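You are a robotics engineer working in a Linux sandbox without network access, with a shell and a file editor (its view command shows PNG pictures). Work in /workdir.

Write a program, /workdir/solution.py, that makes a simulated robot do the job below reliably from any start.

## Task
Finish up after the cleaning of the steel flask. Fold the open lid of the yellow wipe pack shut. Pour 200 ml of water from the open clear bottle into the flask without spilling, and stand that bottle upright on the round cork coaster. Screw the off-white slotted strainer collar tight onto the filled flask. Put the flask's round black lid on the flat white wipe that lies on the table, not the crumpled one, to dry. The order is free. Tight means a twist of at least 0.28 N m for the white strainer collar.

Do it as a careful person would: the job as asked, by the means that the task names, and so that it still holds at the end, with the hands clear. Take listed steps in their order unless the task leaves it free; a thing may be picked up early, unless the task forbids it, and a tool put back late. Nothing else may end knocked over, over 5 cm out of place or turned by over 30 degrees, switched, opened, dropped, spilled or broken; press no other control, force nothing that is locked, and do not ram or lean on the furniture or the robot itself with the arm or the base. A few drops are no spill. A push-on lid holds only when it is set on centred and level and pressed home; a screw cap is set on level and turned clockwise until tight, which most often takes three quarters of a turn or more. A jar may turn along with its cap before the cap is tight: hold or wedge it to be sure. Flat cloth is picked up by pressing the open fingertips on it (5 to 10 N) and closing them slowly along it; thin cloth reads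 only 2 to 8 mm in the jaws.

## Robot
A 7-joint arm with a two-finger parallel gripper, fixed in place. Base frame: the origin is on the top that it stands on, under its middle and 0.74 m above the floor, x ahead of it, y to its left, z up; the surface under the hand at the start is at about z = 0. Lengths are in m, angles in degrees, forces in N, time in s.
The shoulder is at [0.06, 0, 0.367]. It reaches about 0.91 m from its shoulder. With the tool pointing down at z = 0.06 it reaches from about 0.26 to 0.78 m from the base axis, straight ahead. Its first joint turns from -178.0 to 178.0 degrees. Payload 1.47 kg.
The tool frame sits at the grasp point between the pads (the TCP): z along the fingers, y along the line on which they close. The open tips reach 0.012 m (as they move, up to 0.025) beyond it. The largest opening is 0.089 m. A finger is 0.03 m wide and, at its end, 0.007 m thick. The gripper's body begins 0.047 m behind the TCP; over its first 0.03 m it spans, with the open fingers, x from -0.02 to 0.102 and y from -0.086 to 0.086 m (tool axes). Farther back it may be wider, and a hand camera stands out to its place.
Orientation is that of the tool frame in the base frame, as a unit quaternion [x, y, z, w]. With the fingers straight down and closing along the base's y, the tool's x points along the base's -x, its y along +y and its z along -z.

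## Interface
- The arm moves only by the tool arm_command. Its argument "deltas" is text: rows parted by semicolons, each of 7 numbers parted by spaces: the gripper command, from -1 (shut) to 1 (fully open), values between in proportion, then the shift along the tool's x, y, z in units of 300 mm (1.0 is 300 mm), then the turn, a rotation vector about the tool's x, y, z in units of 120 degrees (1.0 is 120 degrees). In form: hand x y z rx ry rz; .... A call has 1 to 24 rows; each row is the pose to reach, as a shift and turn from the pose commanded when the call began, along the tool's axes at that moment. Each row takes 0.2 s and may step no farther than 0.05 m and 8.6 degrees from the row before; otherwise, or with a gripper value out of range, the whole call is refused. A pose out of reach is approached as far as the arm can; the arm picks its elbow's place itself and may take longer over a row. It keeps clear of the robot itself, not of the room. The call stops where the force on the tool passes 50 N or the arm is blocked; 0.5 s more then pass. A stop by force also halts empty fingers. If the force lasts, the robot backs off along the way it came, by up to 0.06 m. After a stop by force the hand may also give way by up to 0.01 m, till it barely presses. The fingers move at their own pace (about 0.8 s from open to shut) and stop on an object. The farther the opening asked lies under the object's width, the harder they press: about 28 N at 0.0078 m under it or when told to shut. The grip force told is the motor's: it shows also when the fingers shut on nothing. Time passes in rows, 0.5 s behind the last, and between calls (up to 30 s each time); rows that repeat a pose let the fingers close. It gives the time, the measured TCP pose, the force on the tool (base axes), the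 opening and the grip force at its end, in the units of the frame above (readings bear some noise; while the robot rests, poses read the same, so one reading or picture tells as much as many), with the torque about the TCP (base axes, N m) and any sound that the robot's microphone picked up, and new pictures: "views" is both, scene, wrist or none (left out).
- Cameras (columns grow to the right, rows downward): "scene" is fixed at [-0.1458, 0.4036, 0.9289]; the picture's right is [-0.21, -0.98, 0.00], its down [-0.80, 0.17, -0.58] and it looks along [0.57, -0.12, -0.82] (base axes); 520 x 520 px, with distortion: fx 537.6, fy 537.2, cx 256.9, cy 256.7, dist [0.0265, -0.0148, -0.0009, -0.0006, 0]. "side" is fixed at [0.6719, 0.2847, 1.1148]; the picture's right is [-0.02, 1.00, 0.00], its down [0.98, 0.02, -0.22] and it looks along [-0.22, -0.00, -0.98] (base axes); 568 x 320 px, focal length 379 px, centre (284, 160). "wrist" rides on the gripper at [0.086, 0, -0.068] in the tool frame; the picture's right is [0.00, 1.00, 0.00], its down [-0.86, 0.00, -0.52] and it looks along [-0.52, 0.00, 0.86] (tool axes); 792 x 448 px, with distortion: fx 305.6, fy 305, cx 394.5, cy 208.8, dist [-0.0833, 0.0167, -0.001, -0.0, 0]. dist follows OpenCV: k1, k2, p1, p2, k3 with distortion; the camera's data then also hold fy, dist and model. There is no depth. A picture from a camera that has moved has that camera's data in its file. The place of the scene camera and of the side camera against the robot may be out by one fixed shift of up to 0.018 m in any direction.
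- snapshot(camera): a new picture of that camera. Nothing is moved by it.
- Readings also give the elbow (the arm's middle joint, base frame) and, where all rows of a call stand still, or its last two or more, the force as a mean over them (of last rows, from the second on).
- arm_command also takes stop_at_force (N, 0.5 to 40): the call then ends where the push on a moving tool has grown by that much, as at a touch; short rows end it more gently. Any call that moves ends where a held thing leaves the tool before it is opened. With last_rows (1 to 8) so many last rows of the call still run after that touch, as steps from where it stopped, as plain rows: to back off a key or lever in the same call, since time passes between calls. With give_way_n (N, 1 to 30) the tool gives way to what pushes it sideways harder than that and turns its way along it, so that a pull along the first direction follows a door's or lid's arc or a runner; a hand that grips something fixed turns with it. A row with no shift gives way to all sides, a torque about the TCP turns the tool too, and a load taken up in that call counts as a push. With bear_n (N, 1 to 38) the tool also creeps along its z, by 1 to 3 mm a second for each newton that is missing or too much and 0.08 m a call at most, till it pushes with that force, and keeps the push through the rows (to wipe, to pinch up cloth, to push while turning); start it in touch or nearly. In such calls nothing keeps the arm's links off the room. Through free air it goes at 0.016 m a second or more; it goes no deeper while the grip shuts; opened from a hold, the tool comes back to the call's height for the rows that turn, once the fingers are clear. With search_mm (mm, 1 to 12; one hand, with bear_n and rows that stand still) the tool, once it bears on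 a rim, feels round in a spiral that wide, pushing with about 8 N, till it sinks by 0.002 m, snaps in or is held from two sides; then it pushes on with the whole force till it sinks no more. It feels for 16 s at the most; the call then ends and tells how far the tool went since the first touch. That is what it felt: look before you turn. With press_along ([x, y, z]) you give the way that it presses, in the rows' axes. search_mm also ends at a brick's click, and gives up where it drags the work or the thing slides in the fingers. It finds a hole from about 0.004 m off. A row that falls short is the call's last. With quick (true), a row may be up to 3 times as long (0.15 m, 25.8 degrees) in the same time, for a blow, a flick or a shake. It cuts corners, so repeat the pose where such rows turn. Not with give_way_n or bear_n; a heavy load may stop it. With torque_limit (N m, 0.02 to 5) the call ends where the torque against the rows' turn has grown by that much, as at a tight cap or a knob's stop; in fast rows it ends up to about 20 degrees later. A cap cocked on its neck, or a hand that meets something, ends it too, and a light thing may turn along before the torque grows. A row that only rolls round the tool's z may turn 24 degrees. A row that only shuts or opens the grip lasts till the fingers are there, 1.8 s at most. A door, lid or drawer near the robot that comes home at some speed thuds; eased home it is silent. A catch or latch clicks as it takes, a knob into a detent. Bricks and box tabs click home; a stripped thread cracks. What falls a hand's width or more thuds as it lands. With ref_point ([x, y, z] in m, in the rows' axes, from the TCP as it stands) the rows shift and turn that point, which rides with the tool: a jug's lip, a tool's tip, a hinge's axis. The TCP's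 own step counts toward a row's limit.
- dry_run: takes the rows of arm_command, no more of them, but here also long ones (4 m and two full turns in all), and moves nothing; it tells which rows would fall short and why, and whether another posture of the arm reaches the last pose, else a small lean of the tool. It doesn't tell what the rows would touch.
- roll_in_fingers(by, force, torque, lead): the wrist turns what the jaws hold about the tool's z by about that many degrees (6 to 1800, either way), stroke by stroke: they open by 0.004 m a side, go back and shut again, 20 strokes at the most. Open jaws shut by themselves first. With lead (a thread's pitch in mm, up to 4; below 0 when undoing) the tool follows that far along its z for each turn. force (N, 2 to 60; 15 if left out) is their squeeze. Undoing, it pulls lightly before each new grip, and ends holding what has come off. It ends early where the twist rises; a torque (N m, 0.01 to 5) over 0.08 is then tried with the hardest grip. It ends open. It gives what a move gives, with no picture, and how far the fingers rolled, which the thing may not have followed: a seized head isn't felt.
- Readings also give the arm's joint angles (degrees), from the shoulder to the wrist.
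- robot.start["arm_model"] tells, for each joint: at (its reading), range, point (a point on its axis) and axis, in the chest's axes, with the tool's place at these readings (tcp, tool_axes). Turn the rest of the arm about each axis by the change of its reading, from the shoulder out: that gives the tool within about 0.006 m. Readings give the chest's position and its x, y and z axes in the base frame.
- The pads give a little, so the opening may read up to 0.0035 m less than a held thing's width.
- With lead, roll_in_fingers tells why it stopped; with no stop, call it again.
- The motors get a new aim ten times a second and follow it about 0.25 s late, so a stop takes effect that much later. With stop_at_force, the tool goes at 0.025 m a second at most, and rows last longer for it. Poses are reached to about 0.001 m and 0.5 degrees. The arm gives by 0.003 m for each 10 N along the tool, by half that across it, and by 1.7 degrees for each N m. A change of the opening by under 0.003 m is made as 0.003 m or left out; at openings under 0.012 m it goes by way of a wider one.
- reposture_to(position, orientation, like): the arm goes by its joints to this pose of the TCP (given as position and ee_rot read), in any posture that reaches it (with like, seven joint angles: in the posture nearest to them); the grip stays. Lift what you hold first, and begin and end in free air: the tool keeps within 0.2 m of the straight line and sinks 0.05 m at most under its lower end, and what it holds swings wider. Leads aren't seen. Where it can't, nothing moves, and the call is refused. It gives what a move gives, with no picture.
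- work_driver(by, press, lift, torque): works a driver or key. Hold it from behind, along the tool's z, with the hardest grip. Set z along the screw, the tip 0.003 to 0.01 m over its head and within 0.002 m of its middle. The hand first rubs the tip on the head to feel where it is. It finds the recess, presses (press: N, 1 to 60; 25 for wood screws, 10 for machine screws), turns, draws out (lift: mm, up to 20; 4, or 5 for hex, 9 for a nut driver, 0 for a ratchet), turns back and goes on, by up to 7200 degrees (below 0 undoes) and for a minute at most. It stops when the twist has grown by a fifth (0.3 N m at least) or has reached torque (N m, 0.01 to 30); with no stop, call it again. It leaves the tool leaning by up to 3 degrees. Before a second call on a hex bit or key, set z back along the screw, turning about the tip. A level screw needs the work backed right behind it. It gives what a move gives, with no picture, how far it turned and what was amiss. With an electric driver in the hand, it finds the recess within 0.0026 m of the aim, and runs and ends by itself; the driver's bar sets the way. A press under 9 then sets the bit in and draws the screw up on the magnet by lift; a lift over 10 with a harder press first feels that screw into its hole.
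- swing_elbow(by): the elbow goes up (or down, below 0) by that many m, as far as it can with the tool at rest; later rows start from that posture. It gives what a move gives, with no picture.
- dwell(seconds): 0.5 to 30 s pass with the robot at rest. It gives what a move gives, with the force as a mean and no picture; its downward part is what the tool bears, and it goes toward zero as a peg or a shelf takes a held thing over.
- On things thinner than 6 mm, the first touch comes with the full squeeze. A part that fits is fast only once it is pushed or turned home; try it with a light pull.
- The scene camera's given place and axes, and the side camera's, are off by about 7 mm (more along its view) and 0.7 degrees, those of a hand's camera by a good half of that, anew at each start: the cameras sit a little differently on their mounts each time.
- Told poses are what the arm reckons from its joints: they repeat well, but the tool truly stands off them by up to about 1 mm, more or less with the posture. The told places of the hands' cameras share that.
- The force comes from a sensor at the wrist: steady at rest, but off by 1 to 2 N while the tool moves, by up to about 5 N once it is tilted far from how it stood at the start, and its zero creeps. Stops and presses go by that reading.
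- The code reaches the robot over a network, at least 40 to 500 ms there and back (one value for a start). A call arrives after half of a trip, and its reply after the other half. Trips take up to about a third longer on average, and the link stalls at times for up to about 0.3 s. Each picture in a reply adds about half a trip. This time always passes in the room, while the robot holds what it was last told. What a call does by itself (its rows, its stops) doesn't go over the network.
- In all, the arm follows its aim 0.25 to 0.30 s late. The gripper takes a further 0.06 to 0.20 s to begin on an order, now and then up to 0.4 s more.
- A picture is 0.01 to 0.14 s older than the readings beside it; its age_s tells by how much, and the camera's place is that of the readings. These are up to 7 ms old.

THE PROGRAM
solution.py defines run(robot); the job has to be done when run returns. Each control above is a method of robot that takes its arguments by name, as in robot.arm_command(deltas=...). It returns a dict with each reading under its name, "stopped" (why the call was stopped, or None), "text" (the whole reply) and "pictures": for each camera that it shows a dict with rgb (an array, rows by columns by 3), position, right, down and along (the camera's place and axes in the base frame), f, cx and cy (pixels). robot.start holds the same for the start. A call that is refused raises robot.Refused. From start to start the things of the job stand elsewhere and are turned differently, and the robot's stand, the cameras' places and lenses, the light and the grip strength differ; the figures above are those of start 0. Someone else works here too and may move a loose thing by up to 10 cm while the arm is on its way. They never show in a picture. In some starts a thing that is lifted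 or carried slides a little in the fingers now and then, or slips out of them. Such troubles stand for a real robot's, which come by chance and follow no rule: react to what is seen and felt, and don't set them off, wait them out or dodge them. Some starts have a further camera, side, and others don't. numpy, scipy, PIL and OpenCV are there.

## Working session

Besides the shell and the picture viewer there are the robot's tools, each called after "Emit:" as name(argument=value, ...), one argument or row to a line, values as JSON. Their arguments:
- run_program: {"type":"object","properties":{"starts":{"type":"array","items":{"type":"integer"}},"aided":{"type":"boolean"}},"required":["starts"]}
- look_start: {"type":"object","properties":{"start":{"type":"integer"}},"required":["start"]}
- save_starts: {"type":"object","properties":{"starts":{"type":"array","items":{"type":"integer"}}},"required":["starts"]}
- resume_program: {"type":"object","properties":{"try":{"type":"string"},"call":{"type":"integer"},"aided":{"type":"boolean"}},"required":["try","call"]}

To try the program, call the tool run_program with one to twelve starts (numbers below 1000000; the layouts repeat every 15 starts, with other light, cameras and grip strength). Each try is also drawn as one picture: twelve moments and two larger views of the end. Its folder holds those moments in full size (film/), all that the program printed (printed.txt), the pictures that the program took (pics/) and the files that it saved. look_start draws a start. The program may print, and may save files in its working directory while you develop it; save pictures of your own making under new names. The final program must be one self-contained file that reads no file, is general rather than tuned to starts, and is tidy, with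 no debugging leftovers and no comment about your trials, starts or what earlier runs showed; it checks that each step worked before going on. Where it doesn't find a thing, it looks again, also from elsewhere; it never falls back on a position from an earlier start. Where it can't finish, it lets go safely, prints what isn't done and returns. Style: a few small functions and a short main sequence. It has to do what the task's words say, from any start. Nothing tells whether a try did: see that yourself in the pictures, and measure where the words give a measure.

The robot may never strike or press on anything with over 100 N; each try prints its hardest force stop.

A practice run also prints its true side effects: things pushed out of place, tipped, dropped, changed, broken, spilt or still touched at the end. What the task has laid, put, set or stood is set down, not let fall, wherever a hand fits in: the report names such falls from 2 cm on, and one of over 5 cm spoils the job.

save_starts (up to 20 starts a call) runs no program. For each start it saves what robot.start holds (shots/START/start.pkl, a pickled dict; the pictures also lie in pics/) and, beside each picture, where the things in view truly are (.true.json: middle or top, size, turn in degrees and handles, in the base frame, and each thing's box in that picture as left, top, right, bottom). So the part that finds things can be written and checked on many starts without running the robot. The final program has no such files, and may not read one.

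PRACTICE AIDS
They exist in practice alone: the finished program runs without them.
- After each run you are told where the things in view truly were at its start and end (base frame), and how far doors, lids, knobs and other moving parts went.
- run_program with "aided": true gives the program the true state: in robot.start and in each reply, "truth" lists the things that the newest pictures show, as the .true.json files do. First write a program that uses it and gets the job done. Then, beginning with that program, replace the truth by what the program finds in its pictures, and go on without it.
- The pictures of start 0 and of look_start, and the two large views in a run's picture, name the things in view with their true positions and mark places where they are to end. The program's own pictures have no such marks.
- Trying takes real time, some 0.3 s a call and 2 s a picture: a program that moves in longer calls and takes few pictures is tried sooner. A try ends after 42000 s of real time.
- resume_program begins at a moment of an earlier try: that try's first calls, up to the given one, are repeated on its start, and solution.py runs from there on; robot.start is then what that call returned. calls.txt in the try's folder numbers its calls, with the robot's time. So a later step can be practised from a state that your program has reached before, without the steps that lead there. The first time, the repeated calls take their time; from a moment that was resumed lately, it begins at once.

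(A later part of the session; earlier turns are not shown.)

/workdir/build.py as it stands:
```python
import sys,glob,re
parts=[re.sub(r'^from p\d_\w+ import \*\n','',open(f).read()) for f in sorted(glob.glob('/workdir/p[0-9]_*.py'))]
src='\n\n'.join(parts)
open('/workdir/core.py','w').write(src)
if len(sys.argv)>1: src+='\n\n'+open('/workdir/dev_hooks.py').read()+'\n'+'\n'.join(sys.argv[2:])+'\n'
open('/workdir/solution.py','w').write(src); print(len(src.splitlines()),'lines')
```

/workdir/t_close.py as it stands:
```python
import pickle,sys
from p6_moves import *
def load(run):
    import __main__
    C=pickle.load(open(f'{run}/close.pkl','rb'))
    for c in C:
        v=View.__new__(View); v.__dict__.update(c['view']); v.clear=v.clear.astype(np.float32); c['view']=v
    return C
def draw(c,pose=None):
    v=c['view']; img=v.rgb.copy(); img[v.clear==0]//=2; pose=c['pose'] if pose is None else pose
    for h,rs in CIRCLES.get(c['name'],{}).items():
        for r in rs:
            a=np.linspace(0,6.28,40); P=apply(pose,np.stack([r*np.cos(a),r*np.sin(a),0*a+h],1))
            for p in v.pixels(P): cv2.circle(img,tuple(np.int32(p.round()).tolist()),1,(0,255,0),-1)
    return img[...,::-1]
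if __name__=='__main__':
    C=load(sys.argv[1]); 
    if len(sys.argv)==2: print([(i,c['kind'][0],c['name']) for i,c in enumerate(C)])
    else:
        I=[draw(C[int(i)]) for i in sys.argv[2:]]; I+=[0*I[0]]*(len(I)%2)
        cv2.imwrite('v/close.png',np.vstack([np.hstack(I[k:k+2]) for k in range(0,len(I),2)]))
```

```bash
cd /workdir && python3 build.py && python3 lint.py; python3 t_final.py 2>&1 | tail -20; wc -l solution.py; mkdir -p old/v036 && cp p*.py solution.py old/v036/ && ls old/v036
```

```text
1425 lines
unused top run
unused def run
(array([0.00277857, 0.00031342, 0.00180591]), array([ 0.17477961,  0.27481862, -0.34940154])) (array([0.0028319 , 0.0002503 , 0.00182833]), array([ 0.15764311,  0.26946542, -0.29100996]))
[ 0.58769819 -0.22493817  0.27      ]
0.2707
{'wipe': [0.435, -0.011], 'lid': [0.503, -0.138], 'capped bottle': [0.773, 0.019], 'bottle': [0.581, 0.012], 'cup': [0.838, -0.252], 'coaster': [0.9, -0.076], 'collar': [0.734, -0.126], 'flask': [0.647, -0.049], 'pack': [0.591, -0.33]} 115
["fold the wipe pack's lid shut", 'pour 200 ml into the flask', 'stand the bottle on the coaster', 'put the black lid on the flat wipe', 'set the collar on the flask', 'screw the collar tight']
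2.235024725023412
2.5916657118389788 1.4277596727437072 [[ 0.46650672 -0.02936932  0.27      ]
 [ 0.46650672  0.03063068  0.27      ]
 [ 0.44650672 -0.00936932  0.27      ]
 [ 0.50650672  0.11063068  0.27      ]]
['pour 200 ml into the flask', 'stand the bottle on the coaster', 'set the collar on the flask', 'screw the collar tight']
0.43581366265111615
[0.00380701 0.00117956 0.        ]
1425 solution.py
p1_motion.py
p2_plan.py
p3_arm.py
p4_see.py
p5_find.py
p6_moves.py
p7_job.py
plate.py
plot.py
solution.py
```

```bash
cd /workdir && sed -n 1,420p solution.py
```

```text
"""Finish up after the cleaning of the steel flask.

The hand's camera surveys the table before each step. Moves are chosen from many random candidates that are checked
against a model of the arm and of what stands on the table. The water is dosed by the bottle's weight and tilt, and
the collar is turned by the palm, whose push keeps the flask from turning along.
"""
from collections import namedtuple
from contextlib import suppress
from copy import copy
from itertools import combinations, product

import cv2
import numpy as np
from scipy import ndimage
from scipy.optimize import least_squares
from scipy.signal import fftconvolve
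from scipy.spatial.transform import Rotation

X, Y, Z = np.eye(3)
FULL_OPEN = 0.0888
RNG = np.random.default_rng(1)


class Trouble(Exception):
    """A step did not go as planned."""


# ---------------------------------------------------------------- poses (4 x 4, in batches)

def shift(x=0.0, y=0.0, z=0.0):
    x, y, z = np.broadcast_arrays(x, y, z)
    pose = np.tile(np.eye(4), x.shape + (1, 1))
    pose[..., :3, 3] = np.stack([x, y, z], -1)
    return pose


def spin(axis, degrees):
    vector = np.asarray(axis) * np.radians(degrees)[..., None]
    pose = np.tile(np.eye(4), vector.shape[:-1] + (1, 1))
    pose[..., :3, :3] = Rotation.from_rotvec(vector.reshape(-1, 3)).as_matrix().reshape(vector.shape + (3,))
    return pose


def aim(heading, pitch, roll=0.0):
    """The fingers point along heading, pitch degrees below level; roll 0 has the camera on top."""
    return spin(Z, heading) @ spin(Y, 90.0 + pitch) @ spin(Z, 180.0 + roll)


def gap(a, b):
    """Shift and rotation vector (degrees) from pose a to pose b, in the base's axes."""
    turn = b[..., :3, :3] @ np.swapaxes(a[..., :3, :3], -1, -2)
    return b[..., :3, 3] - a[..., :3, 3], Rotation.from_matrix(turn).as_rotvec(degrees=True)


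def between(a, b, share):
    move, turn = gap(a, b)
    pose = spin(turn, share) @ a
    pose[..., :3, 3] = a[..., :3, 3] + move * share
    return pose


def steps_between(a, b, length, angle):
    move, turn = gap(a, b)
    longest = max(np.linalg.norm(move, axis=-1).max() / length, np.linalg.norm(turn, axis=-1).max() / angle)
    return max(1, int(np.ceil(longest)))


def apply(pose, points):
    return points @ np.swapaxes(pose[..., :3, :3], -1, -2) + pose[..., None, :3, 3]


def bearing(point):
    """The direction from the arm's first joint to a point."""
    return np.degrees(np.arctan2(point[..., 1], point[..., 0] - 0.06))


# ---------------------------------------------------------------- the arm's model

def hand_balls(width):
    """Balls (x, y, z, radius; tool frame) that cover the hand; the first twelve are the fingers."""
    tip = finger_tip(width)
    fingers = [(x, width / 2 + 0.0035, tip - back, 0.0065) for x in (-0.009, 0.009) for back in (0.0065, 0.02)]
    fingers += [(0, width / 2 + 0.008, tip - 0.04, 0.016), (0, width / 2 + 0.022, -0.06, 0.021)]
    sides = [(0, 0.032, -0.07, 0.027), (0, 0.024, -0.11, 0.04), (0, 0.05, -0.147, 0.017)]
    middle = [(0, 0, -0.07, 0.026), (0.086, 0, -0.072, 0.024), (0.055, 0, -0.095, 0.015),
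              (-0.034, 0, -0.085, 0.034), (0, 0, -0.15, 0.046), (0, 0, -0.19, 0.047), (0, 0, -0.24, 0.052)]
    mirror = np.array([1, -1, 1, 1])
    return np.vstack([fingers, fingers * mirror, sides, sides * mirror, middle])


def finger_tip(width):
    """How far the fingertips reach beyond the TCP at this opening."""
    return 0.025 - 0.013 * (width / FULL_OPEN) ** 2


class Model:
    """Kinematics of the arm, for many postures at once."""

    def __init__(self, start):
        model, chest = start["arm_model"], np.array(start["chest position"])
        self.at = np.radians(model["at"])
        self.limits = np.radians(np.clip(model["range"], [[-168]] * 3 + [[8], [-168], [-85], [-168]],
                                         [[168], [112], [168], [168], [168], [140], [168]]))
        self.points = np.array(model["point"]) + chest
        self.axes = np.array(model["axis"]) / np.linalg.norm(model["axis"], axis=1, keepdims=True)
        self.tool = shift(*(np.array(model["tcp"]) + chest))
        self.tool[:3, :3] = Rotation.from_matrix(np.transpose(model["tool_axes"])).as_matrix()

    def forward(self, q):
        """The tool's pose, and a point on each joint's axis and that axis."""
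        pose, points, axes = np.tile(np.eye(4), (len(q), 1, 1)), [], []
        for point, axis, angle in zip(self.points, self.axes, np.degrees(q - self.at).T):
            points.append(pose[:, :3, :3] @ point + pose[:, :3, 3])
            axes.append(pose[:, :3, :3] @ axis)
            pose = pose @ (shift(*point) @ spin(axis, angle) @ shift(*-point))
        return pose @ self.tool, np.stack(points, 1), np.stack(axes, 1)

    def compliance(self, q):
        """How far the tool gives (m, rad) to force and torque in one posture: at its joints and at the wrist."""
        pose, points, axes = self.forward(q[None])
        jac = np.hstack([np.cross(axes[0], pose[0, :3, 3] - points[0]), axes[0]])
        return 0.001 * (jac.T @ jac + np.diag([0.06, 0.06, 0.3, 12.0, 12.0, 12.0]))

    def track(self, q, goal, rounds=2, pull=0.0):
        """Least joint motion toward goal, as the arm does it; pull draws the elbow upright."""
        for _ in range(rounds):
            pose, points, axes = self.forward(q)
            move, turn = gap(pose, goal)
            jac = np.concatenate([np.cross(axes, pose[:, None, :3, 3] - points), 0.3 * axes], 2)
            wish = -pull * q * np.eye(7)[2]
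            error = np.hstack([move, 0.3 * np.radians(turn)]) - np.einsum("nji,nj->ni", jac, wish)
            effort = np.linalg.solve(np.swapaxes(jac, 1, 2) @ jac + 1e-4 * np.eye(6), error[..., None])
            step = (jac @ effort)[..., 0] + wish
            step /= np.maximum(1.0, np.abs(step).max(1, keepdims=True) / 0.4)
            q = np.clip(q + step, *self.limits.T)
        return q

    def postures(self, goal):
        """For each goal, one posture that may reach it, with the elbow about upright."""
        q = np.tile(np.radians([0.0, 10, 0, 100, 0, 50, 0]), (len(goal), 1))
        q[:, 0] = np.radians(bearing(goal[:, :3, 3]))
        q[:, 4] = RNG.choice([0, 0, -1.3, 1.3, -2.5, 2.5], len(goal))
        q[:, 6] = RNG.choice([0, 0, -1.5, 1.5, -2.5, 2.5], len(goal))
        return self.track(self.track(q, goal, 22, pull=0.3), goal, 5)

    def balls(self, q, width):
        """The tool's pose, and centres and radii of balls that cover the hand and the arm."""
        pose, points, axes = self.forward(q)
        hand = hand_balls(width)
        wrist, elbow, shoulder = points[:, 5], points[:, 3], points[:, 1]
        links = [(wrist + side * axes[:, 5], 0.052) for side in (-0.025, 0.025)]
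        links += [(wrist - back * axes[:, 4], 0.055) for back in (0.06, 0.12, 0.18, 0.24, 0.3)]
        links += [(wrist - back * axes[:, 4] - 0.05 * axes[:, 5], 0.042) for back in (0.0, 0.06, 0.12)]
        links += [(wrist - 0.28 * axes[:, 4] - 0.07 * axes[:, 3], 0.05)]
        links += [(elbow + side * axes[:, 3], 0.065) for side in (0.0, -0.06)]
        links += [(shoulder + 0.17 * axes[:, 2], 0.07)]
        centres = np.concatenate([apply(pose, hand[:, :3]), np.stack([c for c, _ in links], 1)], 1)
        return pose, centres, np.append(hand[:, 3], [radius for _, radius in links])


# ---------------------------------------------------------------- what stands where

# Round things as stacks of (radius, top) cylinders.
SHAPES = {
    "flask": [(0.033, 0.198), (0.027, 0.213)],
    "closed flask": [(0.033, 0.24)],
    "bottle": [(0.035, 0.14), (0.029, 0.153), (0.02, 0.179)],
    "capped bottle": [(0.031, 0.145), (0.02, 0.167)],
    "collar": [(0.032, 0.037)],
    "lid": [(0.037, 0.025)],
    "cup": [(0.038, 0.052)],
}
PACK_HEIGHT, HINGE_BACK, HINGE_HEIGHT, FLAP_LENGTH = 0.051, 0.028, 0.049, 0.061
# The robot's own mast, base plate and column as (x, y, radius, top).
STAND = [(-0.095, 0.165, 0.05, 2.0)] + [(x, y, 0.085, 0.1) for x in (-0.07, 0.07) for y in (-0.065, 0.04, 0.15)]
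COLUMN = (0.06, 0.0, 0.085, 0.45)
CELL, MAP_ORIGIN, MAP_SIZE = 0.004, np.array([-0.5, -1.0]), (450, 500)


class World:
    """The table top, the poses of the things on it (a thing's frame is under its middle), and the job's state.

    Maps of the table tell the distance to low clutter, to the table's rim and to the edge of the room for the arm.
    """

    def __init__(self, top):
        self.top, self.at, self.seen, self.laid = top, {}, set(), set()
        self.middle = self.flask_home = self.flap = self.full_weight = None
        self.poured = self.twist = 0.0
        self.from_base = np.linalg.norm(self.cells()[..., :2], axis=-1)
        self.clutter_height, self.to_clutter = 0.25, np.maximum(0, 0.3 - self.from_base)
        self.to_edge, self.to_rim, self.wipe = np.ones(MAP_SIZE), np.ones(MAP_SIZE), np.zeros(MAP_SIZE, bool)

    def __getitem__(self, name):
        if name not in self.seen:
            raise Trouble(f"the {name} was not found")
        return self.at[name]

    def cells(self, height=0.0):
        x, y = np.mgrid[:MAP_SIZE[0], :MAP_SIZE[1]] * CELL + MAP_ORIGIN[:, None, None] + CELL / 2
        return np.stack([x, y, 0 * x + self.top + height], -1)

    def around(self, point, radius):
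        return np.linalg.norm((self.cells() - point)[..., :2], axis=-1) < radius

    def note(self, name, pose):
        """Take note of a thing; the flask is there either closed or apart from its collar."""
        self.at[name] = pose
        self.seen.add(name)
        for other in {"closed flask": ["flask", "collar"], "flask": ["closed flask"]}.get(name, []):
            self.at.pop(other, None)
            self.seen.discard(other)

    def may_show(self, name):
        if name == "closed flask":
            return name in self.at
        return name not in ("flask", "collar") or "closed flask" not in self.seen

    def flask(self):
        return "closed flask" if "closed flask" in self.at else "flask"

    def posts(self, skip):
        """Upright cylinders (x, y, radius, top) that cover all that stands, but for the things in skip."""
        posts = [(*self.at[name][:2, 3], radius, self.at[name][2, 3] + top)
                 for name, shape in SHAPES.items() if name in self.at and name not in skip for radius, top in shape]
        if "pack" in self.at and "pack" not in skip:
            parts = [(x, y, 0.04, PACK_HEIGHT) for x in (-0.028, 0.028) for y in (-0.078, -0.026, 0.026, 0.078)]
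            parts += [(-0.044, y, 0.02, 0.11) for y in (-0.03, 0.0, 0.03) if self.flap]
            posts += [(*(self.at["pack"] @ (x, y, 0, 1))[:2], radius, self.top + top) for x, y, radius, top in parts]
        return np.array(posts + STAND + [COLUMN])

    def lookup(self, grid, points):
        cell = np.clip(((points[..., :2] - MAP_ORIGIN) / CELL).astype(int), 0, np.array(MAP_SIZE) - 1)
        return grid[cell[..., 0], cell[..., 1]]

    def distances(self, points, skip):
        """From each point to each standing thing; the last is the robot's column."""
        posts = self.posts(skip)
        side = np.hypot(points[..., :1] - posts[:, 0], points[..., 1:2] - posts[:, 1]) - posts[:, 2]
        return np.hypot(np.maximum(side, 0), np.maximum(points[..., 2:] - posts[:, 3], 0))

    def over_clutter(self, points):
        above = np.maximum(points[..., 2] - self.top - self.clutter_height, 0)
        return np.hypot(self.lookup(self.to_clutter, points), above)

    def room(self, centres, radii, skip):
        """The least free space round the balls; the upper arm may be near the column, the fingers near the top."""
        each = self.distances(centres, skip)
        each[:, -3:, -1] = 1.0
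        height = centres[..., 2] - self.top
        height[:, :12] += 0.012
        free = [each.min(-1), self.over_clutter(centres), height, self.lookup(self.to_edge, centres)]
        return (np.minimum.reduce(free) - radii).min(1)

    def room_for_load(self, points, skip):
        return np.minimum(self.distances(points, skip).min(-1), self.over_clutter(points) + 0.01).min(1)


def skin(name):
    """Points on the surface of a round thing, in its own frame."""
    rings, foot = [], 0.0
    for radius, top in SHAPES[name]:
        rings += [(radius, z) for z in np.linspace(foot, top, int((top - foot) / 0.04) + 2)]
        foot = top
    return np.array([(r * np.cos(a), r * np.sin(a), z) for r, z in rings for a in np.arange(10) * np.pi / 5])


def clear_swing(model, world, start, goal):
    """The postures, a detour if need be and the goal, through which the arm swings clear of everything."""
    detour = np.linspace(0, 0.8, 120)[:, None] * RNG.normal(size=(120, 7))
    via = np.clip((start + goal) / 2 + detour, *model.limits.T)
    path = np.concatenate([np.linspace(start, via, 12), np.linspace(via, goal, 12)])
    free = world.room(*model.balls(path.reshape(-1, 7), FULL_OPEN)[1:], ()).reshape(24, -1)
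    clear = free.min(0) > min(0.04, free[[0, -1], 0].min() - 0.005)
    if not clear.any():
        raise Trouble("found no clear swing")
    return [goal] if clear[0] else [via[clear.argmax()], goal]


class Plans:
    """A batch of candidate motions, followed as the arm would follow them and weeded out as they grow."""

    def __init__(self, model, world, q, **notes):
        self.model, self.world = model, world
        self.notes = dict(q=q, first_q=q, pose=model.forward(q)[0], cost=np.zeros(len(q)), **notes)

    def __len__(self):
        return len(self["q"])

    def __getitem__(self, key):
        return self.notes[key]

    def __setitem__(self, key, value):
        self.notes[key] = value

    def keep(self, chosen):
        self.notes = {key: value[chosen] for key, value in self.notes.items()}
        if not len(self):
            raise Trouble("found no clear way")
        return self

    def branch(self, total):
        """Go on with many copies of the cheaper plans."""
        return self.keep(np.resize(np.argsort(self["cost"])[:total // 4], total))

    def draw(self, low, high):
        return RNG.uniform(low, high, len(self))

    def go(self, label, goal, width, skip=(), load=None, onto=None):
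        """Add a straight move. All may come near the things in skip; the load, held as self["hold"], near onto too."""
        self["from"], self[label] = self["pose"], np.broadcast_to(goal, self["pose"].shape)
        self["tightest"] = np.ones(len(self))
        steps = steps_between(self["from"], self[label], 0.03, 7.0)
        for step in range(1, steps + 1):
            wanted = between(self["from"], self[label], step / steps)
            q = self.model.track(self["q"], wanted)
            pose, centres, radii = self.model.balls(q, width)
            free = self.world.room(centres, radii, (*skip, load))
            if load:
                surface = apply(pose @ self["hold"], skin(load))
                free = np.minimum(free, self.world.room_for_load(surface, (*skip, load, onto)))
            move, turn = gap(pose, wanted)
            stride = np.linalg.norm(q - self["q"], axis=1)
            self["cost"] = self["cost"] + 0.1 * stride + 0.5 * stride ** 2
            self["q"], self["tightest"] = q, np.minimum(self["tightest"], free)
            self.keep((free > 0.005) & (np.linalg.norm(move, axis=1) < 0.001) & (np.linalg.norm(turn, axis=1) < 0.5))
        to_limit = np.minimum(self["q"] - self.model.limits[:, 0], self.model.limits[:, 1] - self["q"]).min(1)
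        cramped = np.maximum(0, 1 - self["tightest"] / 0.035)
        self["cost"] = self["cost"] + 2.0 * cramped ** 2 + np.maximum(0, 0.25 - to_limit)
        self["pose"] = self[label]
        return self

    def best(self, rank=0):
        return {key: value[np.argsort(self["cost"])[rank]] for key, value in self.notes.items()}


def cheapest(planner, options):
    """The best of the planner's batches for the options, which are tried in turn till one is cheap."""
    found = []
    for option in options:
        with suppress(Trouble):
            found.append(planner(option))
            if found[-1]["cost"].min() < 2.5 + 0.5 * len(found):
                break
    if not found:
        raise Trouble("found no clear way")
    return min(found, key=lambda plans: plans["cost"].min())


# ---------------------------------------------------------------- driving the robot

GENTLY = 0.4


class Arm:
    """Moves the tool to poses in the base frame and keeps the newest readings."""

    def __init__(self, robot):
        self.robot, self.model, self.mount = robot, Model(robot.start), np.eye(4)
        self.opening, self.sounds = FULL_OPEN, ""
        self.held_width, self.trail = 0.0, []
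        self.read(robot.start)

    def read(self, reply):
        self.reply, self.width = reply, reply["width"]
        self.pose = shift(*reply["position"])
        self.pose[:3, :3] = Rotation.from_quat(reply["ee_rot"]).as_matrix()
        self.q = np.radians(reply["joint angles"])
        self.force = np.array(reply.get("mean force", reply["contact_force"]))
        self.torque = np.array(reply["wrist_torque"])
        self.sounds += str(reply.get("heard"))

    def call(self, control, **arguments):
        try:
            self.read(getattr(self.robot, control)(**arguments))
        except self.robot.Refused as refusal:
            raise Trouble(f"{control} was refused") from refusal

    def send(self, poses, **options):
        """Run one row for each pose; tells whether nothing stopped them."""
        hand, rows = 2 * self.opening / FULL_OPEN - 1, []
        for pose in poses:
            move, turn = gap(np.eye(4), np.linalg.inv(self.pose) @ pose)
            rows.append(" ".join(f"{value:.6f}" for value in (hand, *move / 0.3, *turn / 120)))
        self.call("arm_command", deltas="; ".join(rows), **options)
        return not self.reply["stopped"]

    def follow(self, poses, **options):
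        """Go through any number of closely spaced poses; tells whether the tool got to the end."""
        for part in np.array_split(poses, -(-len(poses) // 24)):
            if not self.send(part, **options) or np.linalg.norm(gap(self.pose, part[-1])[0]) > 0.008:
                return False
        return True

    def move(self, goal, pace=1.0, **options):
        """Go straight to goal, easing in and out; tells whether the tool got there."""
        start, rows = self.pose, steps_between(self.pose, goal, 0.028 * pace, 4.8 * pace) + 1
        legs = -(-rows // 23)
        ease = (1 - np.cos(np.linspace(0, np.pi, -(-rows // legs) + 1)[1:])) / 2
        return all(self.follow([between(start, goal, (leg + share) / legs) for share in ease], **options)
                   for leg in range(legs))

    def go(self, *goals, pace=1.0, **options):
        """Go through goals; it is trouble if the arm is held up or loses what it holds."""
        for goal in goals:
            self.trail.append(self.pose)
            arrived = self.move(goal, pace, **options)
            if self.width < 0.94 * self.held_width:
                raise Trouble("the thing slipped out of the fingers")
            if not arrived:
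                raise Trouble(self.reply["stopped"] or "the arm fell short of its goal")

    def grip(self, opening):
        self.opening, self.held_width, self.trail = opening, 0.0, []
        self.send([self.pose] * 3)

    def rest(self, seconds):
        """The mean force on the resting tool."""
        self.call("dwell", seconds=seconds)
        return self.force
```

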